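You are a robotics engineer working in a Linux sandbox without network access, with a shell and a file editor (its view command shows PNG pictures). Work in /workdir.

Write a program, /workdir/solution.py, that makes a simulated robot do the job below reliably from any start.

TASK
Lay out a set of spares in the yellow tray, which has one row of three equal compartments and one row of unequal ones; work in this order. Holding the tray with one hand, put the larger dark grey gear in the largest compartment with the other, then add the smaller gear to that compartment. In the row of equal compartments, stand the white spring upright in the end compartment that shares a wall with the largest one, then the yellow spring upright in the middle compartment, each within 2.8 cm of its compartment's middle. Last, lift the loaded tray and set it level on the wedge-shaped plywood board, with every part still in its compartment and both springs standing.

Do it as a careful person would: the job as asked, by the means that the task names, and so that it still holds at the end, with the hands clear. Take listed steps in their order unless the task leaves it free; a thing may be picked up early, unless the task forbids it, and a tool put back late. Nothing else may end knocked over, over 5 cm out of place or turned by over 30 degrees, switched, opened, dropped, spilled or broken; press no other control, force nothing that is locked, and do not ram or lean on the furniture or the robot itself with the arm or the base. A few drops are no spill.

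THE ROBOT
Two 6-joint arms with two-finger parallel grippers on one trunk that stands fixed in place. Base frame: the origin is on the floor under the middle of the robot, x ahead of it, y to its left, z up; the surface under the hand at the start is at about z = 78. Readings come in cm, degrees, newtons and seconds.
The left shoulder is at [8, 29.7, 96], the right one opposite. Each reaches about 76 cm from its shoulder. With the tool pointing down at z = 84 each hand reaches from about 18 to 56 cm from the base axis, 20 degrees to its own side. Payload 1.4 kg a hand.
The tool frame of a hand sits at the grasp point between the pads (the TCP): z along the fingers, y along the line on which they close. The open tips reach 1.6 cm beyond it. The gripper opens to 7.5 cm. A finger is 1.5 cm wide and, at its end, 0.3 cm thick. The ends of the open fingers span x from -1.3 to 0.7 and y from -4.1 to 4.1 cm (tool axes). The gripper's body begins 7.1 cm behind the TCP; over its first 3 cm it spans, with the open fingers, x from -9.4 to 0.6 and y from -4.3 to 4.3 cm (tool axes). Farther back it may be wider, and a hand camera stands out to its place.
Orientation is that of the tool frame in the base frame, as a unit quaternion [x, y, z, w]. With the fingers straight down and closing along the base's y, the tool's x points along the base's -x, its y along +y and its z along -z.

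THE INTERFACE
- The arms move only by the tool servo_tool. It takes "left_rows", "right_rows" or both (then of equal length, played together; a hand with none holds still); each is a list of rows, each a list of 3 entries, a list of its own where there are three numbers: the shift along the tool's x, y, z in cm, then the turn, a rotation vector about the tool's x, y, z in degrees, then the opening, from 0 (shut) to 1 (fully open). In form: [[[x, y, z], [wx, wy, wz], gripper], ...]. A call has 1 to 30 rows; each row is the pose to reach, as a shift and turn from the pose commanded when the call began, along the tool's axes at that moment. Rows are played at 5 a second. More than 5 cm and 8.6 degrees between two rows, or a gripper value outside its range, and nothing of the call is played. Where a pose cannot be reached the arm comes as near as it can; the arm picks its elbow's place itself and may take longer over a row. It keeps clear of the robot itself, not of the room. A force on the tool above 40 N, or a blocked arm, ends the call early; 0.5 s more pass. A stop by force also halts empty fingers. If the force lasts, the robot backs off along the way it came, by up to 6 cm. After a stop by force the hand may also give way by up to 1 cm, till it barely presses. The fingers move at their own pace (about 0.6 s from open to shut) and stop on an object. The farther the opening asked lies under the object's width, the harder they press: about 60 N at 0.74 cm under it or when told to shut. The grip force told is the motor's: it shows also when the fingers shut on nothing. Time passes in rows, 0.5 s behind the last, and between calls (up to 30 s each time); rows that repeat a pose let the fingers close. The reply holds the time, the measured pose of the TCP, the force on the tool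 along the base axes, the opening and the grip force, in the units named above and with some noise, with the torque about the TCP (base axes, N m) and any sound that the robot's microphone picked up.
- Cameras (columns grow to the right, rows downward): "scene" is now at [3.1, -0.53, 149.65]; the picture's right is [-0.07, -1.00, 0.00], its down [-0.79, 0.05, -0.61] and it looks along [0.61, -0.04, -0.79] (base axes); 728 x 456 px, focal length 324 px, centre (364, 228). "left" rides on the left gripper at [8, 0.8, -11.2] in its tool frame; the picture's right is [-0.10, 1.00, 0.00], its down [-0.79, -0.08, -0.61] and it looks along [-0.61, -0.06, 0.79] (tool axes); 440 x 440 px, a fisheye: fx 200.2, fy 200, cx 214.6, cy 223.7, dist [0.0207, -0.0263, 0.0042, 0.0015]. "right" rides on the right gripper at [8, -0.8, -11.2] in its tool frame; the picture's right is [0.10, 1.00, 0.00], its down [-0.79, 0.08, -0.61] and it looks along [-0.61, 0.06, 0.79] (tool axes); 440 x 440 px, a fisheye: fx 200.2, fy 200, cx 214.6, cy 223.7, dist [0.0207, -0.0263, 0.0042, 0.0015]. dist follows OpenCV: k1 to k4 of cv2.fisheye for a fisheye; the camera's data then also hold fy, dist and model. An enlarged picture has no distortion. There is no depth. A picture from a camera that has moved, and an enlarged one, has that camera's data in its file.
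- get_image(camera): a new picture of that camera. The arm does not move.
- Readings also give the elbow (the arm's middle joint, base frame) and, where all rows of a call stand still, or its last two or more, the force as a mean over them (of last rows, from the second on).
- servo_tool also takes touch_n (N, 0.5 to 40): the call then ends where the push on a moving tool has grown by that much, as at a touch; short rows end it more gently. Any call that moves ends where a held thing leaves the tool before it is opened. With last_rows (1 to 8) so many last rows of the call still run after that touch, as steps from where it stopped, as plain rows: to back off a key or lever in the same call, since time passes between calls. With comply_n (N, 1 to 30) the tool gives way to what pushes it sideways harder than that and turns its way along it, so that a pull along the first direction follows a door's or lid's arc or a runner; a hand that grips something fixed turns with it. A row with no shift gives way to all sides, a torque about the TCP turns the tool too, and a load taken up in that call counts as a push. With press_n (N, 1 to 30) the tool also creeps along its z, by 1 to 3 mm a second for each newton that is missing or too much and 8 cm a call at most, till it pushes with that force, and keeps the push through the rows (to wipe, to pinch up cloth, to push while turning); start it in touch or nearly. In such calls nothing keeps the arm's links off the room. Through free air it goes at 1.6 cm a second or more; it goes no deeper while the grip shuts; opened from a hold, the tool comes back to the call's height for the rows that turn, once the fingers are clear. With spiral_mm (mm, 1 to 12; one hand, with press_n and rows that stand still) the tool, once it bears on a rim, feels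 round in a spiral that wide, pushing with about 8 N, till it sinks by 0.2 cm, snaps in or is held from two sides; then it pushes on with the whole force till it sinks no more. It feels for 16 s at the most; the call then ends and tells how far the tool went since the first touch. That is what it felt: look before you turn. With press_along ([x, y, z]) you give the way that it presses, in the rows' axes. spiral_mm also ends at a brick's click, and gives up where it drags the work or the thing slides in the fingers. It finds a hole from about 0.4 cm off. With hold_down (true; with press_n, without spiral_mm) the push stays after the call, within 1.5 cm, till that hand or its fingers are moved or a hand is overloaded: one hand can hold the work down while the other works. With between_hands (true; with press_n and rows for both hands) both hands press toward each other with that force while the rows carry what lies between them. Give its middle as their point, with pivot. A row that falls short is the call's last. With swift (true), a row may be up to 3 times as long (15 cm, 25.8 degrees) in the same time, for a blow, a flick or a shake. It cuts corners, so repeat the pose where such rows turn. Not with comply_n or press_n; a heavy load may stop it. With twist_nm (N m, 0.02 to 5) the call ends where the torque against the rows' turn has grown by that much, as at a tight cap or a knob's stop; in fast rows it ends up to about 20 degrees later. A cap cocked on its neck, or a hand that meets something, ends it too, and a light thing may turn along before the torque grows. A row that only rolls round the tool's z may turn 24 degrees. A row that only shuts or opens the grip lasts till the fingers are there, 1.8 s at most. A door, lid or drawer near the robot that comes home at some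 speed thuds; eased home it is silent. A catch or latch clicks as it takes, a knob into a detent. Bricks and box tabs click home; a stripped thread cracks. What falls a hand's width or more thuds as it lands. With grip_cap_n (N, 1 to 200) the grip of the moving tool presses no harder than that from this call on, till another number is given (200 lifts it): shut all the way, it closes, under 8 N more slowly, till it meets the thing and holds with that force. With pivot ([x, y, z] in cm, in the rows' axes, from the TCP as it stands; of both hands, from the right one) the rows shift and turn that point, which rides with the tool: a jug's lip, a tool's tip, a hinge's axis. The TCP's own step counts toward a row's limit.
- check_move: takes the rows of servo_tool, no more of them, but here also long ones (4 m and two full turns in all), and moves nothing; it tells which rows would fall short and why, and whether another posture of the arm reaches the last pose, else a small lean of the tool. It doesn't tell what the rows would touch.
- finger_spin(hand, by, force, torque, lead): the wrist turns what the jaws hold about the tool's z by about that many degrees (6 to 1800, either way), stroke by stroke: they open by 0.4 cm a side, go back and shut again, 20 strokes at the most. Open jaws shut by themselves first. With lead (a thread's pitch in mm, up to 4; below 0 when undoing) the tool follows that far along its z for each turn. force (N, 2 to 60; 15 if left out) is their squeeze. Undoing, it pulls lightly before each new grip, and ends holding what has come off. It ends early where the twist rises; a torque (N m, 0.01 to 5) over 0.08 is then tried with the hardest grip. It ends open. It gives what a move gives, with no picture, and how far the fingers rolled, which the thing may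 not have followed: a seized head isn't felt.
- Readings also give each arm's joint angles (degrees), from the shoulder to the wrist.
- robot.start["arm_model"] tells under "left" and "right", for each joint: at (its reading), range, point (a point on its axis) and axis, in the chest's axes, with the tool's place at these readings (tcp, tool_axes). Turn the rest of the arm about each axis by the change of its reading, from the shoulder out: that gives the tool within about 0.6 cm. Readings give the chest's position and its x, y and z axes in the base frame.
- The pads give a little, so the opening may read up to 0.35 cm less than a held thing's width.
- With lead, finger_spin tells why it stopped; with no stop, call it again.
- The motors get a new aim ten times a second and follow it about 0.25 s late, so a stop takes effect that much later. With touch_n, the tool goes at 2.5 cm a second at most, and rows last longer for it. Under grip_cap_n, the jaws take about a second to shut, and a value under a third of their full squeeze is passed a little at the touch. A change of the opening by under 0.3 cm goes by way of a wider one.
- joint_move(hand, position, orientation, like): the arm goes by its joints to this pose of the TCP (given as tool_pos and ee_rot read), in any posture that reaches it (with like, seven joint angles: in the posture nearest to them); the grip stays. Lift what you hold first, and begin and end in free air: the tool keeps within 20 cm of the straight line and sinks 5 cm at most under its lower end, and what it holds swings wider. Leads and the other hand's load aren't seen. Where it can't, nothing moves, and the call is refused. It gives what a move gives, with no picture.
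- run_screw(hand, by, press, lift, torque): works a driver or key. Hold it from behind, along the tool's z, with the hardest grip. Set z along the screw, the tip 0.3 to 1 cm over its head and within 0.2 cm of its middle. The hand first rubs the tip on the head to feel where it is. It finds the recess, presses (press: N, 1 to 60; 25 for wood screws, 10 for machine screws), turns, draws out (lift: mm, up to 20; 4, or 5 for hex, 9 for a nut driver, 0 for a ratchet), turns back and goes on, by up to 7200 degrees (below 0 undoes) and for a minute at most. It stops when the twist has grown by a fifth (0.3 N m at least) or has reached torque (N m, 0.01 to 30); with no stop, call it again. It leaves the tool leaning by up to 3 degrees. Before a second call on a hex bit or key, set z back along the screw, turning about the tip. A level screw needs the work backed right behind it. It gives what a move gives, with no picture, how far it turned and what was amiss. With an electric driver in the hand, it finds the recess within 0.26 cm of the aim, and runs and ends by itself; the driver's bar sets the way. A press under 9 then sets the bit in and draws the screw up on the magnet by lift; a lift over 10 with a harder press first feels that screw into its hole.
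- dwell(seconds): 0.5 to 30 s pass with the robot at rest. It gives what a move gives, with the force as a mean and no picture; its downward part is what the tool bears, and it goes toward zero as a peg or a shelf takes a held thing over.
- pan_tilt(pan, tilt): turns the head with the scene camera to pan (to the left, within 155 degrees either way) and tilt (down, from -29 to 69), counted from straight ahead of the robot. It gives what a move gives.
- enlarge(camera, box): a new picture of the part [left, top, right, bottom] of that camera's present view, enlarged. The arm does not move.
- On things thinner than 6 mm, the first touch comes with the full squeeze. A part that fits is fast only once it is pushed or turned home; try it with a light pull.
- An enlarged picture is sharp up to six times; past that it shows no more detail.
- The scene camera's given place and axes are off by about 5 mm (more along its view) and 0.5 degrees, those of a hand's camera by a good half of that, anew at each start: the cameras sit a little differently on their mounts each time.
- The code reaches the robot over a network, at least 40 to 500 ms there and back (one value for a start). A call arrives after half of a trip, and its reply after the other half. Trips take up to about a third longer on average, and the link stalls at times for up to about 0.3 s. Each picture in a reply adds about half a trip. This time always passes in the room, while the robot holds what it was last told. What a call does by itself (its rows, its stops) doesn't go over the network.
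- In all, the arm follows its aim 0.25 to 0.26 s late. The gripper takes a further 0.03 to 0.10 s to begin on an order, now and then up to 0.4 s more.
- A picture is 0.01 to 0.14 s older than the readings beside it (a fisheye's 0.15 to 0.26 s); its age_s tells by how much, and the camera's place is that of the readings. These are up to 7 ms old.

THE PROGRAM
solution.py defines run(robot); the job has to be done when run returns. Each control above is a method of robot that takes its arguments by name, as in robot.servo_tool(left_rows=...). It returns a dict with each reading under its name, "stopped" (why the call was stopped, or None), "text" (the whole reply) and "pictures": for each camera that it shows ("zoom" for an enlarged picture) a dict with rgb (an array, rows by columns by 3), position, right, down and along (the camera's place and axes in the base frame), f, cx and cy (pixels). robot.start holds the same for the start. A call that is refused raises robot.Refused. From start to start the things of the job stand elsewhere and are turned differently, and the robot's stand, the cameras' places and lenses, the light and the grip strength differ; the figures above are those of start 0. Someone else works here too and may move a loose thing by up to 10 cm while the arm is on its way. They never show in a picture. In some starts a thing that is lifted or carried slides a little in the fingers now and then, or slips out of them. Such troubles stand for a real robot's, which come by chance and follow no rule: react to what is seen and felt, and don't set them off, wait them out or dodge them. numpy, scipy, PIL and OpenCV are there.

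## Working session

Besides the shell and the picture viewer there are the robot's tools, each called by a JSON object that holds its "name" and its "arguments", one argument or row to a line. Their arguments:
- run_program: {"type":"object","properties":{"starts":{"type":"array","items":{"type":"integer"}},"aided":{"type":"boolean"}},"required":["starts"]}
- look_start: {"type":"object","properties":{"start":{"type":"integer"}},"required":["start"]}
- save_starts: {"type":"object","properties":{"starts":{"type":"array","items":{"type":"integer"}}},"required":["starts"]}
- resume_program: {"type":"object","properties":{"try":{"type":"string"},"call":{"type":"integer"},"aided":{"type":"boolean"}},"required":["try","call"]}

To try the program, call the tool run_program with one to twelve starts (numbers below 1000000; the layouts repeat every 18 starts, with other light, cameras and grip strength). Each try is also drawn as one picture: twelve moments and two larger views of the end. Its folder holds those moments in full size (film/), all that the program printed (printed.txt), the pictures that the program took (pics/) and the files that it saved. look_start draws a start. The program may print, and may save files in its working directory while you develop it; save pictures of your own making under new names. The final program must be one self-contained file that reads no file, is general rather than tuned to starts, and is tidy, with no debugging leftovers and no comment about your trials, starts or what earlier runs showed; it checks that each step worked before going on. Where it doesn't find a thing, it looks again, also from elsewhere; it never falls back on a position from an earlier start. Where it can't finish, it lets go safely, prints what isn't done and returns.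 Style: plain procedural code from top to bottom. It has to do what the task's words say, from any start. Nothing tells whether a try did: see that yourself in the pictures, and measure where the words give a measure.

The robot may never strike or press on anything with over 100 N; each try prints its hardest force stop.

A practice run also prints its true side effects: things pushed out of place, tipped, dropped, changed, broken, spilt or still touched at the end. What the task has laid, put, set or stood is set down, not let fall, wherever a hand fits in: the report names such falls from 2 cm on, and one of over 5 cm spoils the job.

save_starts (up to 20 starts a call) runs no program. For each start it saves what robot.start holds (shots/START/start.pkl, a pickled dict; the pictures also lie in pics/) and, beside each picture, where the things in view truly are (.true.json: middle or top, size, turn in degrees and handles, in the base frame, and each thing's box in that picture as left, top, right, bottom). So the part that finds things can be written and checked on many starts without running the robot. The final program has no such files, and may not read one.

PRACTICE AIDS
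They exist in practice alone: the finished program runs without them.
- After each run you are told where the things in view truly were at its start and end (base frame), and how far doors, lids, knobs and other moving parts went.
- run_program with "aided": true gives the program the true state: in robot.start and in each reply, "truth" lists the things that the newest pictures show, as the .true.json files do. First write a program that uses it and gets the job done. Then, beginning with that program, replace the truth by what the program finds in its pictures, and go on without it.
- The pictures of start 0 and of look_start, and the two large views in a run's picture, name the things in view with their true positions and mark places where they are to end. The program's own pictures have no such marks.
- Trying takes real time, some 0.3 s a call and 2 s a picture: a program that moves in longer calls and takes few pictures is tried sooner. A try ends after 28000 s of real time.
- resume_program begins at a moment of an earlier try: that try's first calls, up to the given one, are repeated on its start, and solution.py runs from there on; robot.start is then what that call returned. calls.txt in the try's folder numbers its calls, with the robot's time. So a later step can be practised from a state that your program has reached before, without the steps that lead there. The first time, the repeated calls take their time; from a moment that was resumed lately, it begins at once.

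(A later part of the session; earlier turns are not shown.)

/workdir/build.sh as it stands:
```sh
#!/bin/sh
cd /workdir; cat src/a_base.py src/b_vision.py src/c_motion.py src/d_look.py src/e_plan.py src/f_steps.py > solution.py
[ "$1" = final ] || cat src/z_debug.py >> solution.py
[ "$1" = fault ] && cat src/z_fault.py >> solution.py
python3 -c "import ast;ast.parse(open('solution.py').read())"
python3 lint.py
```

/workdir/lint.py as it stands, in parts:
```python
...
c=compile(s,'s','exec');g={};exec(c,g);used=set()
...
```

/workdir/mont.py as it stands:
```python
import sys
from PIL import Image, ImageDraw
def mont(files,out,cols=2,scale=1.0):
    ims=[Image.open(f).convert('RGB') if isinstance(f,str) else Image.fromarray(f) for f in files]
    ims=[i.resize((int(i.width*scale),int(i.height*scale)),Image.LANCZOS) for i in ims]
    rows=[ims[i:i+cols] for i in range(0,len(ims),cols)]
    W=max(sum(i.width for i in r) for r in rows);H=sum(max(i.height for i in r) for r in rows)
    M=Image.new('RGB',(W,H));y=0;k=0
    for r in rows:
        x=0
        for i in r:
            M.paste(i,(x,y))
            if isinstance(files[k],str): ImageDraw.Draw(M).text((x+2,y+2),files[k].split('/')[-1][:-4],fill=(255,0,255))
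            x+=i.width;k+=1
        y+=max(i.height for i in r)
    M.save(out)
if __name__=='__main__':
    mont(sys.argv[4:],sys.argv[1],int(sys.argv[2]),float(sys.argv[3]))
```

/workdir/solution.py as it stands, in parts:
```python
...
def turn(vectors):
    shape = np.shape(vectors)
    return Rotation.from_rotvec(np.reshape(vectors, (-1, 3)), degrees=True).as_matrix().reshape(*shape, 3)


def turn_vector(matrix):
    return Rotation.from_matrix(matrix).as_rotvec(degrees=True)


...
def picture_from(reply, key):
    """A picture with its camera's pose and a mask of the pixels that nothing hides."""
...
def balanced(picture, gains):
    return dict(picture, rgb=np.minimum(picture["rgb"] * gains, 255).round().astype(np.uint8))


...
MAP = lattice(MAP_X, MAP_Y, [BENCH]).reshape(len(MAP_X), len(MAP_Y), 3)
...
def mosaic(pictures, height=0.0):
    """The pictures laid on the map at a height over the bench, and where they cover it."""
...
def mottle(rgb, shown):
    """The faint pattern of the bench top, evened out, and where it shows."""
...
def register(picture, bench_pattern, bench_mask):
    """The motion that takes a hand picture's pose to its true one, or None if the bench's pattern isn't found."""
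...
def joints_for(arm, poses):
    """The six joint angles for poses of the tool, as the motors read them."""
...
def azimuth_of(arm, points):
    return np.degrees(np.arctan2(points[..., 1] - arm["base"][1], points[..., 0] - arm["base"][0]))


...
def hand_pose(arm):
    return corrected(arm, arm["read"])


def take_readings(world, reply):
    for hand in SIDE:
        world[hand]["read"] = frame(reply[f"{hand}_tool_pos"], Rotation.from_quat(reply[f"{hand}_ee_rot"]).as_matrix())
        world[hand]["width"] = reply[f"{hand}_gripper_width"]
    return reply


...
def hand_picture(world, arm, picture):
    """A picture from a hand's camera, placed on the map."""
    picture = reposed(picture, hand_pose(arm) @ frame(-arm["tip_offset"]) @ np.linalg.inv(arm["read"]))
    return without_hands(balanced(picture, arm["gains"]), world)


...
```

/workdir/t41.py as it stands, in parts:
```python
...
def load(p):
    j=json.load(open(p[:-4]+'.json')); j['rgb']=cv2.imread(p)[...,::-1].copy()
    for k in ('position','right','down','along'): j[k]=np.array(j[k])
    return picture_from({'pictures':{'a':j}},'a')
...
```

{"name": "run_program", "arguments": {
  "starts": [500004,500005,500006,500007,500008,500009,500010,500011,500012,500013,500014,500015]
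}}

```text
start 500004: the program ran to its end; ended at 332 s after 207 calls; force stops 0; side effects: none; picture: runs/034_start500004/film.png
truly, at the start (base frame, cm): pinion gear middle [34.6, 7.9, 78.7], turned 13.0 degrees; parts tray middle [54.1, 19.7, 79.5], turned -151.0 degrees; parts tray large compartment top [49.1, 20.6, 78.2], turned -151.0 degrees; pinion gear middle [56.3, 34.3, 78.7], turned -122.0 degrees; shock spring middle [50.5, 37.4, 80.2], turned 88.0 degrees; parts tray top [54.1, 19.7, 78.4], turned -151.0 degrees; shock spring middle [40.5, 41.3, 80.2], turned -156.0 degrees; plywood offcut middle [41.5, -21.9, 78.4], turned 19.0 degrees; insulating tape middle [46.0, 49.7, 78.9], turned -90.0 degrees
truly, at the end (base frame, cm): pinion gear middle [38.5, -16.1, 79.9], turned 24.0 degrees; parts tray middle [42.1, -21.7, 80.3], turned 149.0 degrees; parts tray large compartment top [40.4, -17.0, 79.0], turned 149.0 degrees; pinion gear middle [42.2, -18.4, 79.9], turned -142.0 degrees; shock spring middle [36.0, -21.9, 81.4], turned 78.0 degrees; parts tray top [42.1, -21.7, 79.2], turned 149.0 degrees; shock spring middle [40.1, -24.7, 81.4], turned 165.0 degrees; plywood offcut middle [41.5, -21.9, 78.4], turned 19.0 degrees; insulating tape middle [46.0, 49.7, 78.9], turned -90.0 degrees; marker pen middle [42.0, -88.0, 78.9], turned -70.0 degrees
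truly, parts that move: rear left body pad turns from -12 (shut) to 12 (open) degrees: -0 at the start, -0 to -0 on the way, -0 at the end; front left steering knuckle turns from -18 (shut) to 18 (open) degrees: 0 at the start, 0 to 0 on the way, 0 at the end; motor fan rotor turns from 0 (shut) to 360 (open) degrees: 0 at the start, 0 to 0 on the way, 0 at the end; front left wheel hub turns from 0 (shut) to 360 (open) degrees: -0 at the start, -0 to -0 on the way, -0 at the end; rear left wheel hub turns from 0 (shut) to 360 (open) degrees: 0 at the start, 0 to 0 on the way, 0 at the end
Done: the loaded tray stands on the board.

start 500005: the program ran to its end; ended at 335 s after 208 calls; force stops 0; side effects: none; picture: runs/034_start500005/film.png
truly, at the start (base frame, cm): pinion gear middle [45.9, -19.6, 78.7], turned -100.0 degrees; parts tray middle [59.6, -15.0, 79.5], turned 65.0 degrees; parts tray large compartment top [64.1, -12.8, 78.2], turned 65.0 degrees; pinion gear middle [49.3, 12.0, 78.7], turned -85.0 degrees; shock spring middle [49.6, 3.0, 80.2], turned 51.0 degrees; parts tray top [59.6, -15.0, 78.4], turned 65.0 degrees; shock spring middle [43.3, -0.3, 80.2], turned 172.0 degrees; plywood offcut middle [52.0, -48.1, 78.4], turned 74.0 degrees; insulating tape middle [51.0, 26.5, 78.9], turned -90.0 degrees
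truly, at the end (base frame, cm): pinion gear middle [58.0, -49.5, 79.9], turned 164.0 degrees; parts tray middle [51.6, -47.4, 80.3], turned 10.0 degrees; parts tray large compartment top [56.1, -49.9, 79.0], turned 10.0 degrees; pinion gear middle [53.6, -50.1, 79.9], turned 123.0 degrees; shock spring middle [56.1, -43.4, 81.4], turned -54.0 degrees; parts tray top [51.6, -47.4, 79.2], turned 10.0 degrees; shock spring middle [51.0, -44.3, 81.4], turned 55.0 degrees; plywood offcut middle [52.0, -48.1, 78.4], turned 74.0 degrees
truly, parts that move: rear left body pad turns from -12 (shut) to 12 (open) degrees: -0 at the start, -0 to -0 on the way, -0 at the end; left battery strap turns from 0 (shut) to 100 (open) degrees: -0 at the start, -0 to -0 on the way, -0 at the end; rear left wheel hub turns from 0 (shut) to 360 (open) degrees: 0 at the start, 0 to 0 on the way, 0 at the end; motor fan rotor turns from 0 (shut) to 360 (open) degrees: 0 at the start, 0 to 0 on the way, 0 at the end; front left steering knuckle turns from -18 (shut) to 18 (open) degrees: 0 at the start, 0 to 0 on the way, 0 at the end; front left wheel hub turns from 0 (shut) to 360 (open) degrees: -0 at the start, -0 to -0 on the way, -0 at the end
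Done: the loaded tray stands on the board.

start 500006: the program ran to its end; ended at 563 s after 346 calls; force stops 0; side effects: none; picture: runs/034_start500006/film.png
truly, at the start (base frame, cm): pinion gear middle [58.9, -23.9, 78.7], turned 107.0 degrees; parts tray middle [48.9, -10.6, 79.5], turned -9.0 degrees; parts tray large compartment top [52.3, -14.4, 78.2], turned -9.0 degrees; pinion gear middle [64.4, 7.8, 78.7], turned -131.0 degrees; shock spring middle [59.9, 16.1, 80.2], turned -77.0 degrees; parts tray top [48.9, -10.6, 78.4], turned -9.0 degrees; shock spring middle [43.3, 6.8, 80.2], turned -152.0 degrees; plywood offcut middle [56.6, -43.1, 78.4], turned 3.0 degrees; insulating tape middle [51.0, 21.9, 78.9], turned -90.0 degrees
truly, at the end (base frame, cm): pinion gear middle [54.9, -36.6, 79.9], turned 128.0 degrees; parts tray middle [57.1, -42.5, 80.3], turned 140.0 degrees; parts tray large compartment top [56.2, -37.5, 79.0], turned 140.0 degrees; pinion gear middle [57.4, -39.7, 79.9], turned -164.0 degrees; shock spring middle [51.1, -41.6, 81.4], turned -93.0 degrees; parts tray top [57.1, -42.5, 79.2], turned 140.0 degrees; shock spring middle [55.0, -44.9, 81.4], turned -153.0 degrees; plywood offcut middle [56.6, -43.1, 78.4], turned 3.0 degrees
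truly, parts that move: motor fan rotor turns from 0 (shut) to 360 (open) degrees: 0 at the start, 0 to 0 on the way, 0 at the end; front left steering knuckle turns from -18 (shut) to 18 (open) degrees: 0 at the start, 0 to 0 on the way, 0 at the end; rear left body pad turns from -12 (shut) to 12 (open) degrees: -0 at the start, -0 to -0 on the way, -0 at the end; left battery strap turns from 0 (shut) to 100 (open) degrees: -0 at the start, -0 to -0 on the way, -0 at the end; rear left wheel hub turns from 0 (shut) to 360 (open) degrees: 0 at the start, 0 to 0 on the way, 0 at the end; front left body pad turns from -12 (shut) to 12 (open) degrees: -0 at the start, -0 to -0 on the way, -0 at the end; front left wheel hub turns from 0 (shut) to 360 (open) degrees: -0 at the start, -0 to -0 on the way, -0 at the end
Looking again, as the larger gear is not where it should be.
Looking again, as the left hand was stopped: stopped in row 6 (left hand): the arm was blocked; the commanded pose is now the measured one.
Done: the loaded tray stands on the board.

start 500007: the program ran to its end; ended at 364 s after 225 calls; force stops 0; side effects: none; picture: runs/034_start500007/film.png
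truly, at the start (base frame, cm): pinion gear middle [49.8, -26.7, 78.7], turned -73.0 degrees; parts tray middle [53.7, -9.1, 79.5], turned -117.0 degrees; parts tray large compartment top [49.1, -11.1, 78.2], turned -117.0 degrees; pinion gear middle [59.8, 11.5, 78.7], turned 72.0 degrees; shock spring middle [56.8, 20.8, 80.2], turned 149.0 degrees; parts tray top [53.7, -9.1, 78.4], turned -117.0 degrees; shock spring middle [52.8, 13.3, 80.2], turned 124.0 degrees; plywood offcut middle [55.9, -45.8, 78.4], turned 155.0 degrees; insulating tape middle [51.0, 30.6, 78.9], turned -90.0 degrees
truly, at the end (base frame, cm): pinion gear middle [59.2, -40.2, 79.9], turned -101.0 degrees; parts tray middle [55.3, -45.3, 80.3], turned 80.0 degrees; parts tray large compartment top [59.1, -42.0, 79.0], turned 80.0 degrees; pinion gear middle [58.6, -44.4, 79.9], turned -14.0 degrees; shock spring middle [52.9, -39.8, 81.4], turned 54.0 degrees; parts tray top [55.3, -45.3, 79.2], turned 80.0 degrees; shock spring middle [52.0, -45.2, 81.4], turned 37.0 degrees; plywood offcut middle [55.9, -45.8, 78.4], turned 155.0 degrees; marker pen middle [47.0, -83.0, 78.9], turned -70.0 degrees
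truly, parts that move: rear left body pad turns from -12 (shut) to 12 (open) degrees: -0 at the start, -0 to -0 on the way, -0 at the end; rear left wheel hub turns from 0 (shut) to 360 (open) degrees: 0 at the start, 0 to 0 on the way, 0 at the end; front left wheel hub turns from 0 (shut) to 360 (open) degrees: -0 at the start, -0 to -0 on the way, -0 at the end; front left steering knuckle turns from -18 (shut) to 18 (open) degrees: 0 at the start, 0 to 0 on the way, 0 at the end; motor fan rotor turns from 0 (shut) to 360 (open) degrees: 0 at the start, 0 to 0 on the way, 0 at the end; left battery strap turns from 0 (shut) to 100 (open) degrees: -0 at the start, -0 to -0 on the way, -0 at the end
Done: the loaded tray stands on the board.

start 500008: the program ran to its end; ended at 326 s after 204 calls; force stops 0; side effects: none; picture: runs/034_start500008/film.png
truly, at the start (base frame, cm): pinion gear middle [39.4, -0.5, 78.7], turned -77.0 degrees; parts tray middle [45.8, 14.6, 79.5], turned 52.0 degrees; parts tray large compartment top [50.7, 15.7, 78.2], turned 52.0 degrees; pinion gear middle [44.9, 38.0, 78.7], turned 27.0 degrees; shock spring middle [60.8, 19.8, 80.2], turned -148.0 degrees; parts tray top [45.8, 14.6, 78.4], turned 52.0 degrees; shock spring middle [57.4, 32.4, 80.2], turned -112.0 degrees; plywood offcut middle [49.0, -24.1, 78.4], turned 152.0 degrees; insulating tape middle [51.0, 46.3, 78.9], turned -90.0 degrees
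truly, at the end (base frame, cm): pinion gear middle [52.6, -19.1, 79.9], turned -127.0 degrees; parts tray middle [48.5, -23.8, 80.3], turned 80.0 degrees; parts tray large compartment top [52.3, -20.5, 79.0], turned 80.0 degrees; pinion gear middle [51.8, -22.9, 79.9], turned -85.0 degrees; shock spring middle [46.1, -18.0, 81.4], turned 152.0 degrees; parts tray top [48.5, -23.8, 79.2], turned 80.0 degrees; shock spring middle [45.2, -22.8, 81.4], turned 153.0 degrees; plywood offcut middle [49.0, -24.1, 78.4], turned 152.0 degrees; insulating tape middle [51.0, 46.3, 78.9], turned -90.0 degrees
truly, parts that move: front left steering knuckle turns from -18 (shut) to 18 (open) degrees: 0 at the start, 0 to 0 on the way, 0 at the end; rear left body pad turns from -12 (shut) to 12 (open) degrees: -0 at the start, -0 to -0 on the way, -0 at the end; motor fan rotor turns from 0 (shut) to 360 (open) degrees: 0 at the start, 0 to 0 on the way, 0 at the end; front left wheel hub turns from 0 (shut) to 360 (open) degrees: -0 at the start, -0 to -0 on the way, -0 at the end; front left body pad turns from -12 (shut) to 12 (open) degrees: -0 at the start, -0 to -0 on the way, -0 at the end; rear left wheel hub turns from 0 (shut) to 360 (open) degrees: 0 at the start, 0 to 0 on the way, 0 at the end; left battery strap turns from 0 (shut) to 100 (open) degrees: -0 at the start, -0 to -0 on the way, -0 at the end
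Done: the loaded tray stands on the board.

start 500009: the program ran to its end; ended at 390 s after 238 calls; force stops 0; side effects: none; picture: runs/034_start500009/film.png
truly, at the start (base frame, cm): pinion gear middle [51.0, -15.0, 78.7], turned -90.0 degrees; parts tray middle [53.8, -2.5, 79.5], turned 22.0 degrees; parts tray large compartment top [58.6, -4.1, 78.2], turned 22.0 degrees; pinion gear middle [62.4, 36.0, 78.7], turned 128.0 degrees; shock spring middle [54.9, 13.2, 80.2], turned -54.0 degrees; parts tray top [53.8, -2.5, 78.4], turned 22.0 degrees; shock spring middle [46.8, 27.0, 80.2], turned 51.0 degrees; plywood offcut middle [58.0, -34.5, 78.4], turned 158.0 degrees; insulating tape middle [56.0, 35.3, 78.9], turned -90.0 degrees
truly, at the end (base frame, cm): pinion gear middle [60.6, -28.3, 79.9], turned -118.0 degrees; parts tray middle [57.5, -34.1, 80.3], turned 90.0 degrees; parts tray large compartment top [60.7, -30.2, 79.0], turned 90.0 degrees; pinion gear middle [61.6, -31.6, 79.9], turned 88.0 degrees; shock spring middle [54.4, -28.9, 81.4], turned -104.0 degrees; parts tray top [57.5, -34.1, 79.2], turned 90.0 degrees; shock spring middle [54.2, -34.0, 81.4], turned -10.0 degrees; plywood offcut middle [58.0, -34.5, 78.4], turned 158.0 degrees
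truly, parts that move: front left steering knuckle turns from -18 (shut) to 18 (open) degrees: 0 at the start, 0 to 0 on the way, 0 at the end; motor fan rotor turns from 0 (shut) to 360 (open) degrees: 0 at the start, 0 to 0 on the way, 0 at the end; front left wheel hub turns from 0 (shut) to 360 (open) degrees: -0 at the start, -0 to -0 on the way, -0 at the end; rear left wheel hub turns from 0 (shut) to 360 (open) degrees: 0 at the start, 0 to 0 on the way, 0 at the end; left battery strap turns from 0 (shut) to 100 (open) degrees: -0 at the start, -0 to -0 on the way, -0 at the end; rear left body pad turns from -12 (shut) to 12 (open) degrees: -0 at the start, -0 to -0 on the way, -0 at the end
Done: the loaded tray stands on the board.

start 500010: the program ran to its end; ended at 348 s after 208 calls; force stops 0; side effects: none; picture: runs/034_start500010/film.png
truly, at the start (base frame, cm): pinion gear middle [37.8, 6.1, 78.7], turned -97.0 degrees; parts tray middle [45.3, 26.1, 79.5], turned 28.0 degrees; parts tray large compartment top [50.3, 25.1, 78.2], turned 28.0 degrees; pinion gear middle [38.2, 53.6, 78.7], turned 40.0 degrees; shock spring middle [55.6, 44.8, 80.2], turned 2.0 degrees; parts tray top [45.3, 26.1, 78.4], turned 28.0 degrees; shock spring middle [49.6, 44.3, 80.2], turned 171.0 degrees; plywood offcut middle [50.3, -13.4, 78.4], turned -154.0 degrees; insulating tape middle [46.0, 57.9, 78.9], turned -90.0 degrees; hex driver middle [75.3, -37.0, 79.2], turned -2.0 degrees; hex driver middle [75.0, -40.2, 79.2], turned 1.0 degrees; hex driver middle [74.7, -43.4, 79.2], turned 4.0 degrees; wheel wrench middle [71.0, -51.0, 79.3], turned -6.0 degrees; rear left wheel middle [77.2, -12.6, 88.0], turned -90.0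 degrees; rear left tyre warmer middle [77.2, -12.6, 87.9], turned -90.0 degrees
truly, at the end (base frame, cm): pinion gear middle [48.4, -6.6, 79.9], turned -100.0 degrees; parts tray middle [49.7, -13.1, 80.3], turned 130.0 degrees; parts tray large compartment top [49.6, -8.0, 79.0], turned 130.0 degrees; pinion gear middle [51.7, -9.4, 79.9], turned -31.0 degrees; shock spring middle [43.9, -11.2, 81.4], turned -32.0 degrees; parts tray top [49.7, -13.1, 79.2], turned 130.0 degrees; shock spring middle [47.2, -15.1, 81.4], turned 120.0 degrees; plywood offcut middle [50.3, -13.4, 78.4], turned -154.0 degrees; insulating tape middle [46.0, 57.9, 78.9], turned -90.0 degrees; marker pen middle [42.0, -83.0, 78.9], turned -70.0 degrees
truly, parts that move: front left steering knuckle turns from -18 (shut) to 18 (open) degrees: 0 at the start, 0 to 0 on the way, 0 at the end; motor fan rotor turns from 0 (shut) to 360 (open) degrees: 0 at the start, 0 to 0 on the way, 0 at the end; front left body pad turns from -12 (shut) to 12 (open) degrees: -0 at the start, -0 to -0 on the way, -0 at the end; front left wheel hub turns from 0 (shut) to 360 (open) degrees: -0 at the start, -0 to -0 on the way, -0 at the end; rear left wheel hub turns from 0 (shut) to 360 (open) degrees: 0 at the start, 0 to 0 on the way, 0 at the end; rear left body pad turns from -12 (shut) to 12 (open) degrees: -0 at the start, -0 to -0 on the way, -0 at the end
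Done: the loaded tray stands on the board.

start 500011: the program ran to its end; ended at 417 s after 249 calls; force stops 0; side effects: none; picture: runs/034_start500011/film.png
truly, at the start (base frame, cm): pinion gear middle [46.6, -2.3, 78.7], turned -65.0 degrees; parts tray middle [57.5, 0.9, 79.5], turned -80.0 degrees; parts tray large compartment top [55.0, -3.5, 78.2], turned -80.0 degrees; pinion gear middle [52.6, 23.3, 78.7], turned -171.0 degrees; shock spring middle [52.5, 34.5, 80.2], turned 178.0 degrees; parts tray top [57.5, 0.9, 78.4], turned -80.0 degrees; shock spring middle [49.7, 18.1, 80.2], turned -29.0 degrees; plywood offcut middle [42.7, -29.9, 78.4], turned -137.0 degrees; insulating tape middle [46.0, 42.3, 78.9], turned -90.0 degrees
truly, at the end (base frame, cm): pinion gear middle [40.8, -23.9, 79.9], turned -11.0 degrees; parts tray middle [42.2, -30.1, 80.3], turned 131.0 degrees; parts tray large compartment top [42.1, -25.1, 79.0], turned 131.0 degrees; pinion gear middle [43.6, -27.2, 79.9], turned 158.0 degrees; shock spring middle [36.1, -28.2, 81.4], turned 134.0 degrees; parts tray top [42.2, -30.1, 79.2], turned 131.0 degrees; shock spring middle [39.9, -32.3, 81.4], turned -54.0 degrees; plywood offcut middle [42.7, -29.9, 78.4], turned -137.0 degrees; insulating tape middle [46.0, 42.3, 78.9], turned -90.0 degrees; marker pen middle [42.0, -88.0, 78.9], turned -70.0 degrees
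truly, parts that move: rear left body pad turns from -12 (shut) to 12 (open) degrees: -0 at the start, -0 to -0 on the way, -0 at the end; front left steering knuckle turns from -18 (shut) to 18 (open) degrees: 0 at the start, 0 to 0 on the way, 0 at the end; motor fan rotor turns from 0 (shut) to 360 (open) degrees: 0 at the start, 0 to 0 on the way, 0 at the end; front left wheel hub turns from 0 (shut) to 360 (open) degrees: -0 at the start, -0 to -0 on the way, -0 at the end; rear left wheel hub turns from 0 (shut) to 360 (open) degrees: 0 at the start, 0 to 0 on the way, 0 at the end; left battery strap turns from 0 (shut) to 100 (open) degrees: -0 at the start, -0 to -0 on the way, -0 at the end
Looking again, as the tray is not where it should be.
Done: the loaded tray stands on the board.

start 500012: the program ran to its end; ended at 340 s after 206 calls; force stops 0; side effects: none; picture: runs/034_start500012/film.png
truly, at the start (base frame, cm): pinion gear middle [37.4, -0.7, 78.7], turned 151.0 degrees; parts tray middle [51.2, 10.2, 79.5], turned -153.0 degrees; parts tray large compartment top [46.3, 11.2, 78.2], turned -153.0 degrees; pinion gear middle [44.8, 27.1, 78.7], turned 115.0 degrees; shock spring middle [45.4, 31.5, 80.2], turned 16.0 degrees; parts tray top [51.2, 10.2, 78.4], turned -153.0 degrees; shock spring middle [39.4, 41.8, 80.2], turned -63.0 degrees; plywood offcut middle [43.3, -20.2, 78.4], turned -135.0 degrees; insulating tape middle [46.0, 47.2, 78.9], turned -90.0 degrees; front left wheel nut middle [75.0, 15.4, 88.0], turned -90.0 degrees
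truly, at the end (base frame, cm): pinion gear middle [44.0, -15.4, 79.9], turned -127.0 degrees; parts tray middle [42.7, -20.7, 80.3], turned 131.0 degrees; parts tray large compartment top [42.6, -15.7, 79.0], turned 131.0 degrees; pinion gear middle [40.6, -15.9, 79.9], turned -145.0 degrees; shock spring middle [36.8, -18.8, 81.4], turned -4.0 degrees; parts tray top [42.7, -20.7, 79.2], turned 131.0 degrees; shock spring middle [40.2, -22.9, 81.4], turned -119.0 degrees; plywood offcut middle [43.3, -20.2, 78.4], turned -135.0 degrees; insulating tape middle [46.0, 47.2, 78.9], turned -90.0 degrees; marker pen middle [42.0, -88.0, 78.9], turned -70.0 degrees
truly, parts that move: rear left body pad turns from -12 (shut) to 12 (open) degrees: -0 at the start, -0 to -0 on the way, -0 at the end; front left steering knuckle turns from -18 (shut) to 18 (open) degrees: 0 at the start, 0 to 0 on the way, 0 at the end; motor fan rotor turns from 0 (shut) to 360 (open) degrees: 0 at the start, 0 to 0 on the way, 0 at the end; rear left wheel hub turns from 0 (shut) to 360 (open) degrees: 0 at the start, 0 to 0 on the way, 0 at the end; front left wheel hub turns from 0 (shut) to 360 (open) degrees: -0 at the start, -0 to -0 on the way, -0 at the end; left battery strap turns from 0 (shut) to 100 (open) degrees: -0 at the start, -0 to -0 on the way, -0 at the end
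Done: the loaded tray stands on the board.

start 500013: the program ran to its end; ended at 343 s after 205 calls; force stops 0; side effects: none; picture: runs/034_start500013/film.png
truly, at the start (base frame, cm): pinion gear middle [63.2, -12.6, 78.7], turned 128.0 degrees; parts tray middle [57.3, 7.1, 79.5], turned 154.0 degrees; parts tray large compartment top [55.2, 11.7, 78.2], turned 154.0 degrees; pinion gear middle [57.8, 22.7, 78.7], turned 109.0 degrees; shock spring middle [53.8, 32.3, 80.2], turned 122.0 degrees; parts tray top [57.3, 7.1, 78.4], turned 154.0 degrees; shock spring middle [43.7, 10.6, 80.2], turned -140.0 degrees; plywood offcut middle [55.5, -27.7, 78.4], turned 119.0 degrees; insulating tape middle [56.0, 39.4, 78.9], turned -90.0 degrees
truly, at the end (base frame, cm): pinion gear middle [60.6, -23.6, 79.9], turned 73.0 degrees; parts tray middle [55.1, -27.3, 80.3], turned 60.0 degrees; parts tray large compartment top [59.8, -25.5, 79.0], turned 60.0 degrees; pinion gear middle [58.6, -27.4, 79.9], turned -5.0 degrees; shock spring middle [54.9, -21.3, 81.4], turned 9.0 degrees; parts tray top [55.1, -27.3, 79.2], turned 60.0 degrees; shock spring middle [52.2, -25.5, 81.4], turned 129.0 degrees; plywood offcut middle [55.5, -27.7, 78.4], turned 119.0 degrees
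truly, parts that move: front left wheel hub turns from 0 (shut) to 360 (open) degrees: -0 at the start, -0 to -0 on the way, -0 at the end; front left steering knuckle turns from -18 (shut) to 18 (open) degrees: 0 at the start, 0 to 0 on the way, 0 at the end; motor fan rotor turns from 0 (shut) to 360 (open) degrees: 0 at the start, 0 to 0 on the way, 0 at the end; left battery strap turns from 0 (shut) to 100 (open) degrees: -0 at the start, -0 to -0 on the way, -0 at the end; rear left body pad turns from -12 (shut) to 12 (open) degrees: -0 at the start, -0 to -0 on the way, -0 at the end; front left body pad turns from -12 (shut) to 12 (open) degrees: -0 at the start, -0 to -0 on the way, -0 at the end; rear left wheel hub turns from 0 (shut) to 360 (open) degrees: 0 at the start, 0 to 0 on the way, 0 at the end
Done: the loaded tray stands on the board.

start 500014: the program ran to its end; ended at 368 s after 173 calls; force stops 0; side effects: none; picture: runs/034_start500014/film.png
truly, at the start (base frame, cm): pinion gear middle [34.6, 0.8, 78.7], turned -52.0 degrees; parts tray middle [49.5, 8.8, 79.5], turned 70.0 degrees; parts tray large compartment top [53.9, 11.3, 78.2], turned 70.0 degrees; pinion gear middle [56.0, 52.2, 78.7], turned -161.0 degrees; shock spring middle [44.3, 33.4, 80.2], turned 63.0 degrees; parts tray top [49.5, 8.8, 78.4], turned 70.0 degrees; shock spring middle [38.2, 33.5, 80.2], turned -30.0 degrees; plywood offcut middle [50.4, -12.9, 78.4], turned -70.0 degrees; insulating tape middle [46.0, 57.8, 78.9], turned -90.0 degrees
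truly, at the end (base frame, cm): pinion gear middle [55.1, -10.6, 79.9], turned -29.0 degrees; parts tray middle [50.5, -13.5, 80.3], turned 60.0 degrees; parts tray large compartment top [55.2, -11.7, 79.0], turned 60.0 degrees; pinion gear middle [54.7, -14.4, 79.9], turned 70.0 degrees; shock spring middle [50.2, -7.5, 81.4], turned 81.0 degrees; parts tray top [50.5, -13.5, 79.2], turned 60.0 degrees; shock spring middle [47.6, -12.1, 81.4], turned -138.0 degrees; plywood offcut middle [50.4, -12.9, 78.4], turned -70.0 degrees; insulating tape middle [46.0, 57.8, 78.9], turned -90.0 degrees; marker pen middle [42.0, -83.0, 78.9], turned -70.0 degrees
truly, parts that move: front left steering knuckle turns from -18 (shut) to 18 (open) degrees: 0 at the start, 0 to 0 on the way, 0 at the end; motor fan rotor turns from 0 (shut) to 360 (open) degrees: 0 at the start, 0 to 0 on the way, 0 at the end; rear left body pad turns from -12 (shut) to 12 (open) degrees: -0 at the start, -0 to -0 on the way, -0 at the end; front left body pad turns from -12 (shut) to 12 (open) degrees: -0 at the start, -0 to -0 on the way, -0 at the end; rear left wheel hub turns from 0 (shut) to 360 (open) degrees: 0 at the start, 0 to 0 on the way, 0 at the end
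Done: the loaded tray stands on the board.

start 500015: the program ran to its end; ended at 535 s after 259 calls; force stops 0; side effects: none; picture: runs/034_start500015/film.png
truly, at the start (base frame, cm): pinion gear middle [39.7, -4.1, 78.7], turned -92.0 degrees; parts tray middle [59.0, 5.0, 79.5], turned -46.0 degrees; parts tray large compartment top [59.4, 0.0, 78.2], turned -46.0 degrees; pinion gear middle [57.9, 20.7, 78.7], turned -25.0 degrees; shock spring middle [54.7, 32.4, 80.2], turned 20.0 degrees; parts tray top [59.0, 5.0, 78.4], turned -46.0 degrees; shock spring middle [53.1, 28.2, 80.2], turned -140.0 degrees; plywood offcut middle [49.6, -28.0, 78.4], turned -119.0 degrees; insulating tape middle [51.0, 42.4, 78.9], turned -90.0 degrees
truly, at the end (base frame, cm): pinion gear middle [46.7, -22.5, 79.9], turned -90.0 degrees; parts tray middle [49.1, -28.3, 80.3], turned 140.0 degrees; parts tray large compartment top [48.2, -23.4, 79.0], turned 140.0 degrees; pinion gear middle [49.9, -25.1, 79.9], turned -67.0 degrees; shock spring middle [43.0, -27.5, 81.4], turned -11.0 degrees; parts tray top [49.1, -28.3, 79.2], turned 140.0 degrees; shock spring middle [47.0, -31.0, 81.4], turned -166.0 degrees; plywood offcut middle [49.6, -28.0, 78.4], turned -119.0 degrees
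truly, parts that move: rear left body pad turns from -12 (shut) to 12 (open) degrees: -0 at the start, -0 to -0 on the way, -0 at the end; left battery strap turns from 0 (shut) to 100 (open) degrees: -0 at the start, -0 to -0 on the way, -0 at the end; front left steering knuckle turns from -18 (shut) to 18 (open) degrees: 0 at the start, 0 to 0 on the way, 0 at the end; motor fan rotor turns from 0 (shut) to 360 (open) degrees: 0 at the start, 0 to 0 on the way, 0 at the end; front left wheel hub turns from 0 (shut) to 360 (open) degrees: -0 at the start, -0 to -0 on the way, -0 at the end; rear left wheel hub turns from 0 (shut) to 360 (open) degrees: 0 at the start, 0 to 0 on the way, 0 at the end; front left body pad turns from -12 (shut) to 12 (open) degrees: -0 at the start, -0 to -0 on the way, -0 at the end
Looking again, as the smaller gear is not where it should be.
Done: the loaded tray stands on the board.
```

```bash
cd /workdir && awk '{printf "%s:%s:%s ", $1,int($2),substr($4,1,3)}' runs/034_start500006/calls.txt | cut -c1-3400; echo; ls runs/034_start500006/film
```

```text
1:1:pan 2:1:get 3:3:joi 4:5:joi 5:5:enl 6:5:enl 7:5:enl 8:5:enl 9:6:enl 10:17:joi 11:20:ser 12:20:enl 13:20:get 14:22:dwe 15:22:get 16:25:ser 17:27:joi 18:29:joi 19:32:ser 20:32:enl 21:32:get 22:34:dwe 23:34:get 24:40:ser 25:40:get 26:42:ser 27:44:ser 28:44:get 29:46:ser 30:46:get 31:48:ser 32:50:ser 33:50:get 34:53:ser 35:53:get 36:55:ser 37:57:ser 38:57:get 39:59:ser 40:59:get 41:61:ser 42:61:get 43:64:ser 44:64:get 45:65:ser 46:65:get 47:72:ser 48:73:ser 49:73:get 50:80:ser 51:81:ser 52:81:get 53:81:enl 54:84:ser 55:84:get 56:86:ser 57:87:ser 58:90:ser 59:92:ser 60:92:get 61:100:ser 62:101:ser 63:101:get 64:101:enl 65:102:ser 66:105:ser 67:105:get 68:105:enl 69:108:ser 70:110:ser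 71:114:ser 72:114:get 73:115:ser 74:118:ser 75:119:ser 76:121:ser 77:121:get 78:122:enl 79:129:ser 80:129:get 81:131:ser 82:133:ser 83:133:get 84:135:ser 85:135:get 86:137:joi 87:144:ser 88:144:get 89:146:dwe 90:146:get 91:146:enl 92:148:ser 93:150:ser 94:150:get 95:150:enl 96:152:ser 97:152:get 98:152:enl 99:154:ser 100:156:ser 101:156:get 102:157:enl 103:158:ser 104:160:ser 105:167:ser 106:168:ser 107:170:joi 108:171:ser 109:174:ser 110:175:ser 111:177:ser 112:181:ser 113:183:joi 114:183:enl 115:183:enl 116:183:enl 117:183:enl 118:196:joi 119:203:ser 120:204:ser 121:204:get 122:204:enl 123:206:ser 124:209:ser 125:209:get 126:209:enl 127:211:ser 128:213:ser 129:217:ser 130:217:get 131:219:ser 132:221:ser 133:222:ser 134:224:ser 135:225:get 136:225:enl 137:233:ser 138:233:get 139:235:ser 140:237:ser 141:237:get 142:239:ser 143:239:get 144:242:joi 145:247:ser 146:247:get 147:247:enl 148:249:ser 149:251:ser 150:251:get 151:251:enl 152:254:ser 153:256:ser 154:260:ser 155:260:get 156:262:ser 157:264:ser 158:266:ser 159:268:ser 160:268:get 161:269:enl 162:273:ser 163:274:get 164:275:dwe 165:275:get 166:276:enl 167:277:ser 168:279:ser 169:280:get 170:280:enl 171:282:ser 172:282:get 173:282:enl 174:284:ser 175:286:ser 176:286:get 177:286:enl 178:288:ser 179:288:get 180:289:enl 181:290:ser 182:292:ser 183:292:get 184:293:enl 185:295:ser 186:295:get 187:295:enl 188:297:ser 189:299:ser 190:299:get 191:300:enl 192:302:ser 193:304:ser 194:308:ser 195:308:get 196:310:dwe 197:310:get 198:313:ser 199:315:ser 200:317:ser 201:319:ser 202:323:ser 203:323:get 204:325:dwe 205:325:get 206:327:ser 207:329:ser 208:330:ser 209:333:ser 210:333:get 211:333:enl 212:335:ser 213:337:ser 214:342:ser 215:343:joi 216:345:ser 217:346:ser 218:349:ser 219:350:ser 220:352:ser 221:356:ser 222:358:joi 223:358:enl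 224:358:enl 225:358:enl 226:358:enl 227:372:joi 228:377:ser 229:377:get 230:378:ser 231:381:ser 232:381:get 233:383:ser 234:383:get 235:385:ser 236:387:ser 237:387:get 238:389:ser 239:389:get 240:391:ser 241:393:ser 242:393:get 243:395:ser 244:395:get 245:397:joi 246:402:ser 247:402:get 248:403:enl 249:404:ser 250:406:ser 251:407:get 252:407:enl 253:409:ser 254:411:ser 255:416:ser 256:416:get 257:418:ser 258:420:ser 259:422:ser 260:424:ser 261:424:get 262:424:enl 263:431:ser 264:432:joi 265:434:ser 266:436:ser 267:441:ser 268:442:joi 269:444:joi 270:451:ser 271:451:get 272:453:dwe 273:453:get 274:453:enl 275:455:ser 276:457:ser 277:457:get 278:458:enl 279:460:ser 280:463:ser 281:467:ser 282:467:get 283:469:dwe 284:469:get 285:471:ser 286:473:ser 287:474:ser 288:477:ser 289:477:get 290:477:enl 291:481:ser 292:481:get 293:481:enl 294:483:ser 295:485:ser 296:485:get 297:485:enl 298:488:ser 2

00_0s.png
01_22s.png
02_47s.png
03_73s.png
04_100s.png
05_130s.png
06_178s.png
07_234s.png
08_291s.png
09_372s.png
10_467s.png
11_563s.png
```

View /workdir/runs/034_start500006/film.png

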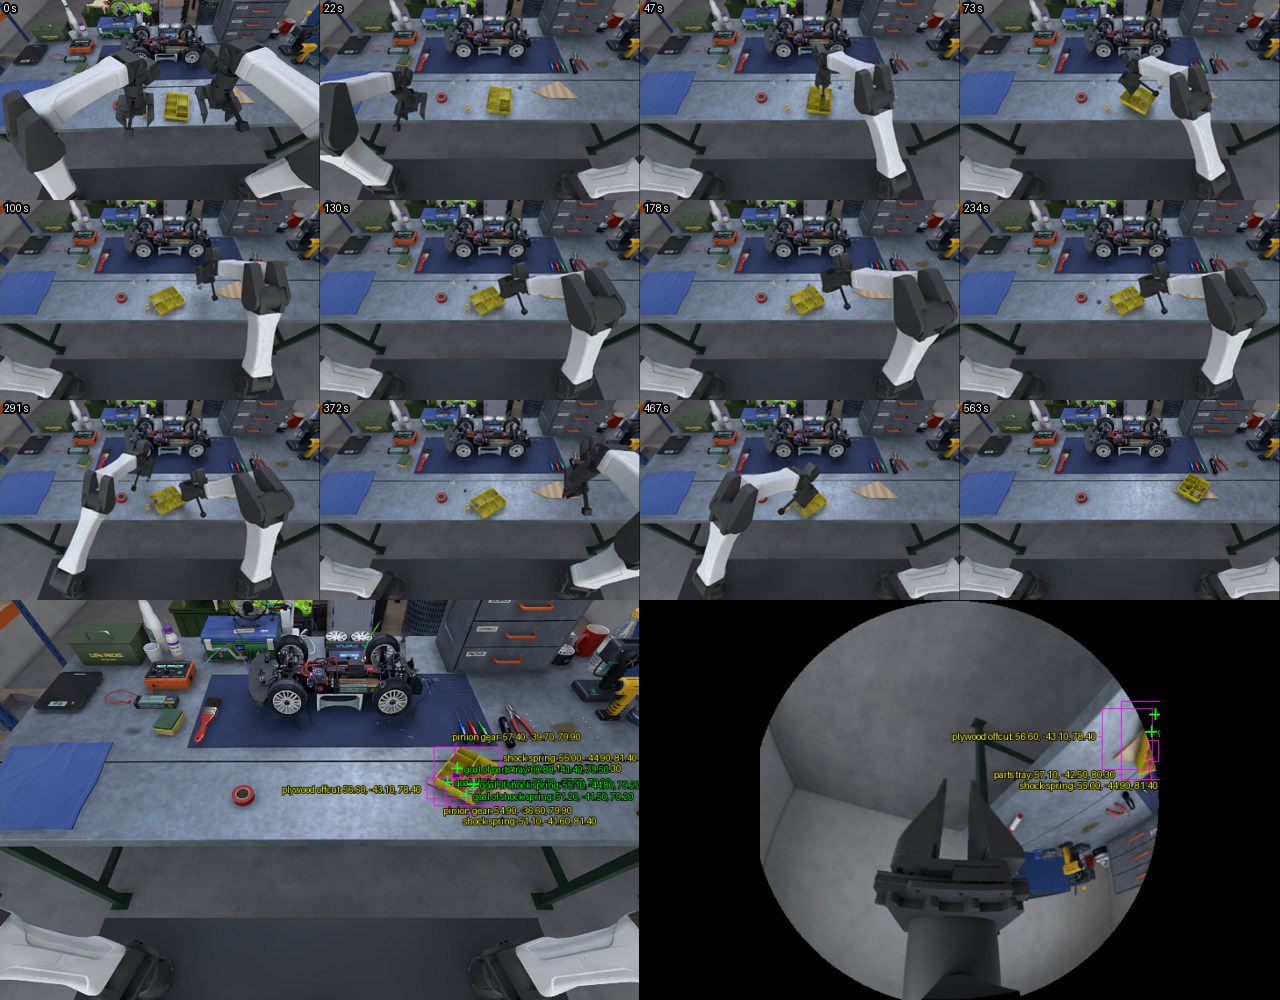

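```bash
cd /workdir && python3 - <<'EOF'
import glob,json
from mont import mont
D='runs/034_start500006/'
calls=[l.split() for l in open(D+'calls.txt')]
pc=[int(c[0]) for c in calls if c[3] in('get_image','enlarge')]
fs=[f for f in sorted(glob.glob(D+'pics/*.png')) if '/000_' not in f]
M=dict(zip(pc,fs));print(len(pc),len(fs))
for n in (155,160,190,195,197,203,256): print(n,M[n][-12:],json.load(open(M[n][:-4]+'.json'))['position'])
mont([M[n] for n in (191,197,256)],'v/a.png',3,1)
EOF
sed -n 198,202p runs/034_start500006/calls.txt
```

```text
141 141
155 185_left.png [43.3, 11.47, 94.84]
160 190_left.png [43.61, 11.37, 94.05]
190 222_left.png [50.92, 12.85, 84.47]
195 228_left.png [46.1, 12.34, 87.92]
197 230_left.png [46.09, 12.34, 87.92]
203 236_left.png [42.24, 11.92, 88.19]
256 294_left.png [45.18, 11.28, 89.28]
198 313.0 s servo_tool
199 315.4 s servo_tool
200 317.4 s servo_tool
201 319.7 s servo_tool
202 323.6 s servo_tool
```

View /workdir/v/a.png

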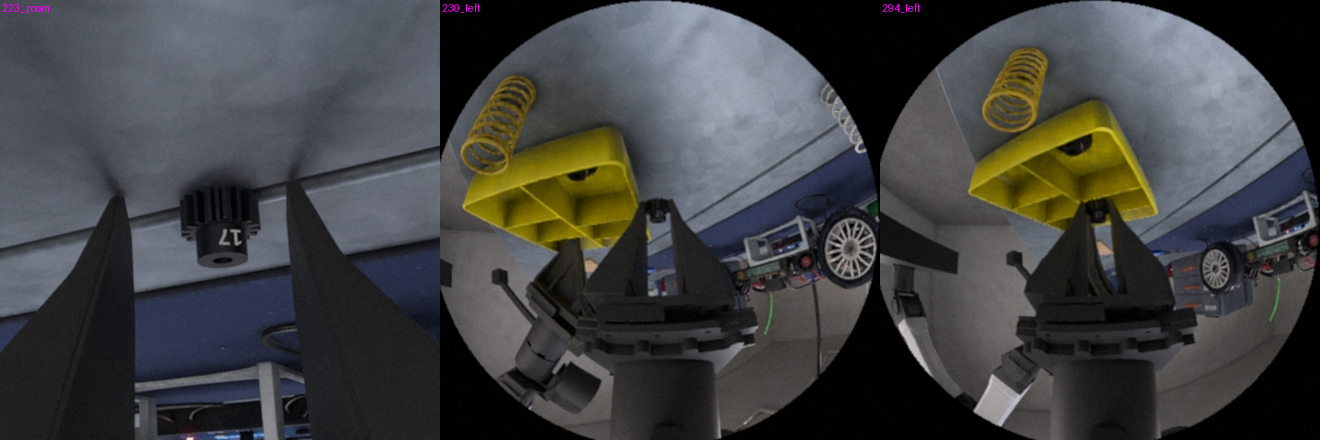

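```bash
cd /workdir && cp solution.py solution_034.py.bak && ./build.sh && cat hs.py | head -30
```

```text
"""hand corrections: python3 hs.py run a b"""
from rep import *
L=load(sys.argv[1])
for e in L:
    if e['k']=='out' and e['name']=='register': ok=e['r'] is not None
    if e['k']=='out' and e['name']=='hand_look' and int(sys.argv[2])<=e['n']<=int(sys.argv[3]):
        a=e['state'][e['a'][1]];print(e['n'],e['a'][1][0],a['read'][:3,3].round(0),joints_for(a,a['read']).round(0),a['shift'].round(1),a['twist'].round(1),'' if ok else 'noreg')
```

{"name": "run_program", "arguments": {
  "starts": [500006],
  "aided": true
}}

```text
start 500006: the program ran to its end; ended at 354 s after 225 calls; force stops 0; side effects: none; picture: runs/035_start500006/film.png
truly, at the start (base frame, cm): pinion gear middle [58.9, -23.9, 78.7], turned 107.0 degrees; parts tray middle [48.9, -10.6, 79.5], turned -9.0 degrees; parts tray large compartment top [52.3, -14.4, 78.2], turned -9.0 degrees; pinion gear middle [64.4, 7.8, 78.7], turned -131.0 degrees; shock spring middle [59.9, 16.1, 80.2], turned -77.0 degrees; parts tray top [48.9, -10.6, 78.4], turned -9.0 degrees; shock spring middle [43.3, 6.8, 80.2], turned -152.0 degrees; plywood offcut middle [56.6, -43.1, 78.4], turned 3.0 degrees; insulating tape middle [51.0, 21.9, 78.9], turned -90.0 degrees
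truly, at the end (base frame, cm): pinion gear middle [55.0, -36.7, 79.9], turned 126.0 degrees; parts tray middle [57.3, -42.6, 80.3], turned 140.0 degrees; parts tray large compartment top [56.4, -37.6, 79.0], turned 140.0 degrees; pinion gear middle [58.1, -39.4, 79.9], turned -152.0 degrees; shock spring middle [50.9, -41.6, 81.4], turned -71.0 degrees; parts tray top [57.3, -42.6, 79.2], turned 140.0 degrees; shock spring middle [55.2, -45.1, 81.4], turned -146.0 degrees; plywood offcut middle [56.6, -43.1, 78.4], turned 3.0 degrees
truly, parts that move: motor fan rotor turns from 0 (shut) to 360 (open) degrees: 0 at the start, 0 to 0 on the way, 0 at the end; front left steering knuckle turns from -18 (shut) to 18 (open) degrees: 0 at the start, 0 to 0 on the way, 0 at the end; rear left body pad turns from -12 (shut) to 12 (open) degrees: -0 at the start, -0 to -0 on the way, -0 at the end; left battery strap turns from 0 (shut) to 100 (open) degrees: -0 at the start, -0 to -0 on the way, -0 at the end; front left wheel hub turns from 0 (shut) to 360 (open) degrees: -0 at the start, -0 to -0 on the way, -0 at the end; front left body pad turns from -12 (shut) to 12 (open) degrees: -0 at the start, -0 to -0 on the way, -0 at the end; rear left wheel hub turns from 0 (shut) to 360 (open) degrees: 0 at the start, 0 to 0 on the way, 0 at the end
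Done: the loaded tray stands on the board.
```

```bash
cd /workdir && ./build.sh final && cat > t43.py <<'EOF'
"""replay hand registration of an unaided run from its pictures"""
import glob,json,pickle,sys
import solution as S
from solution import *
D='runs/034_start500006/'
calls=[l.split() for l in open(D+'calls.txt')]
M=dict(zip([int(c[0]) for c in calls if c[3] in('get_image','enlarge')],[f for f in sorted(glob.glob(D+'pics/*.png')) if '/000_' not in f]))
def load(n):
    j=json.load(open(M[n][:-4]+'.json')); j['rgb']=cv2.imread(M[n])[...,::-1].copy()
    for k in ('position','right','down','along'): j[k]=np.array(j[k])
    return picture_from({'pictures':{'a':j}},'a')
L=pickle.load(open('runs/035_start500006/log.pkl','rb'));W=L[-1]['world']
e=next(e for e in L if e['k']=='call' and e['name']=='get_image' and e['kw']['camera']=='left')
take_readings(W,e['r']);arm=W['left'];mount=np.linalg.inv(arm['read'])@picture_from(e['r'],'left')['pose']
tiles=[balanced(load(n),W['gains']) for n in (114,115,116)]
for t in tiles: t['pose']=t['pose']@W['head_fix']
rgb,cov=mosaic(tiles);mot=mottle(rgb,cov&(MAP[...,0]>W['edge']+.5))
cc=S.camera_change;tr=[]
def spy(c,placed,mapped,tol):
    r=cc(c,placed,mapped,tol);tr.append(f'{r[1]}/{len(placed)}');return r
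S.camera_change=spy
if __name__=='__main__':
  arm['parked']=False;arm['width']=3
  for n in M:
    if 144<n<212 and M[n].endswith('left.png'):
        p=load(n);arm['read']=p['pose']@np.linalg.inv(mount);tr.clear()
        m=register(hand_picture(W,arm,p),*mot)
        if m is not None:
            seen=m@hand_pose(arm);read=arm['read'];arm['shift']=seen[:3,3]-read[:3,3]
            arm['twist']=turn_vector(seen[:3,:3]@read[:3,:3].T)@turn([0,0,azimuth_of(arm,read[:3,3])])
        print(n,arm['read'][:3,3].round(1),joints_for(arm,arm['read']).round(0),arm['shift'].round(1),arm['twist'].round(1),*tr,'' if m is not None else 'NOREG')
EOF
python3 t43.py
```

```text
Traceback (most recent call last):
  File "/workdir/t43.py", line 14, in <module>
    take_readings(W,e['r']);arm=W['left'];mount=np.linalg.inv(arm['read'])@picture_from(e['r'],'left')['pose']
    ~~~~~~~~~~~~~^^^^^^^^^^
  File "/workdir/solution.py", line 861, in take_readings
    world[hand]["read"] = frame(reply[f"{hand}_tool_pos"], Rotation.from_quat(reply[f"{hand}_ee_rot"]).as_matrix())
                                ~~~~~^^^^^^^^^^^^^^^^^^^^
KeyError: 'left_tool_pos'
```

```bash
cd /workdir && sed -i "s/^take_readings(W,e\['r'\]);/take_readings(W,[x for x in L if x['k']=='call' and x['n']<e['n'] and 'left_tool_pos' in x['r']][-1]['r']);/" t43.py && python3 t43.py
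```

```text
146 [47.  11.  84.4] [ 25.  26. 108.  12.  92.   3.] [ 0.7  0.9 -1. ] [-0.4  4.1  1.9] 176/184 169/174 169/174 
150 [47.1 11.2 80.7] [ 25.  31. 111.   5.  92.   2.] [ 0.7  0.9 -1. ] [-0.5  4.   1.6] 82/84 79/81 83/84 
155 [48.   2.1 85.9] [ 35.  54.  53.  59.  86. -27.] [ 0.7  1.3 -0.6] [0.3 4.5 2.1] 169/179 177/185 177/184 
160 [48.   1.8 85.1] [ 35.  55.  53.  59.  85. -28.] [ 0.7  1.2 -0.6] [0.3 4.7 1.9] 169/181 159/165 161/167 
163 [63.2  6.8 84. ] [22. 60. 52. 29. 90.  1.] [ 0.4  0.6 -1.3] [-0.7  4.4  1.4] 78/93 91/96 91/96 
165 [63.2  6.8 84. ] [22. 60. 52. 29. 90.  1.] [ 0.4  0.6 -1.3] [-0.7  4.4  1.3] 91/109 93/98 93/94 
169 [63.7  7.6 80.9] [21. 63. 54. 24. 91.  0.] [ 0.4  0.6 -1.2] [-0.5  4.3  1.4] 74/74 76/76 77/77 
172 [63.8  7.4 84.4] [22. 62. 48. 31. 91.  0.] [ 0.4  0.7 -1.4] [-0.7  4.5  1.6] 99/114 96/102 95/101 
176 [63.6  7.2 81.6] [22. 62. 55. 23. 91.  0.] [ 0.5  0.8 -1.3] [-0.6  4.4  1.6] 68/70 76/78 76/78 
179 [63.6  7.1 85.3] [22. 60. 50. 30. 91.  0.] [ 0.5  0.9 -1.5] [-0.7  4.5  1.7] 112/127 107/112 106/111 
183 [63.4  6.9 81.7] [22. 61. 56. 23. 91. -0.] [ 0.6  0.9 -1.2] [-0.5  4.2  1.7] 70/71 78/81 77/80 
186 [63.3  6.8 84.5] [22. 60. 51. 29. 91. -0.] [ 0.5  0.9 -1.4] [-0.7  4.5  1.7] 99/107 94/99 93/98 
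190 [63.   7.2 80.9] [22. 61. 58. 22. 91. -0.] [ 0.5  0.7 -1.2] [-0.5  4.3  1.6] 70/71 75/76 75/76 
195 [52.8  1.  83.9] [ 30.  44.  81.  18.  78. -26.] [ 0.9  1.5 -1.3] [-0.3  5.   2.1] 86/86 91/94 91/92 
197 [52.8  1.  83.9] [ 30.  44.  81.  18.  78. -26.] [ 0.9  1.4 -1.4] [-0.2  4.9  2.2] 93/96 91/95 91/95 
203 [54.5  6.8 84.6] [25. 40. 88. 13. 92.  8.] [ 0.6  0.7 -1.2] [-0.6  4.   1.4] 136/141 142/142 141/142 
205 [54.5  6.8 84.5] [25. 40. 88. 13. 92.  8.] [ 0.6  0.7 -1.2] [-0.6  4.1  1.4] 148/153 145/146 145/146 
210 [55.5  8.3 84.8] [25. 41. 86. 15. 96.  7.] [ 0.6  0.7 -1.4] [-0.5  4.1  1.5] 159/164 150/157 151/157 
```

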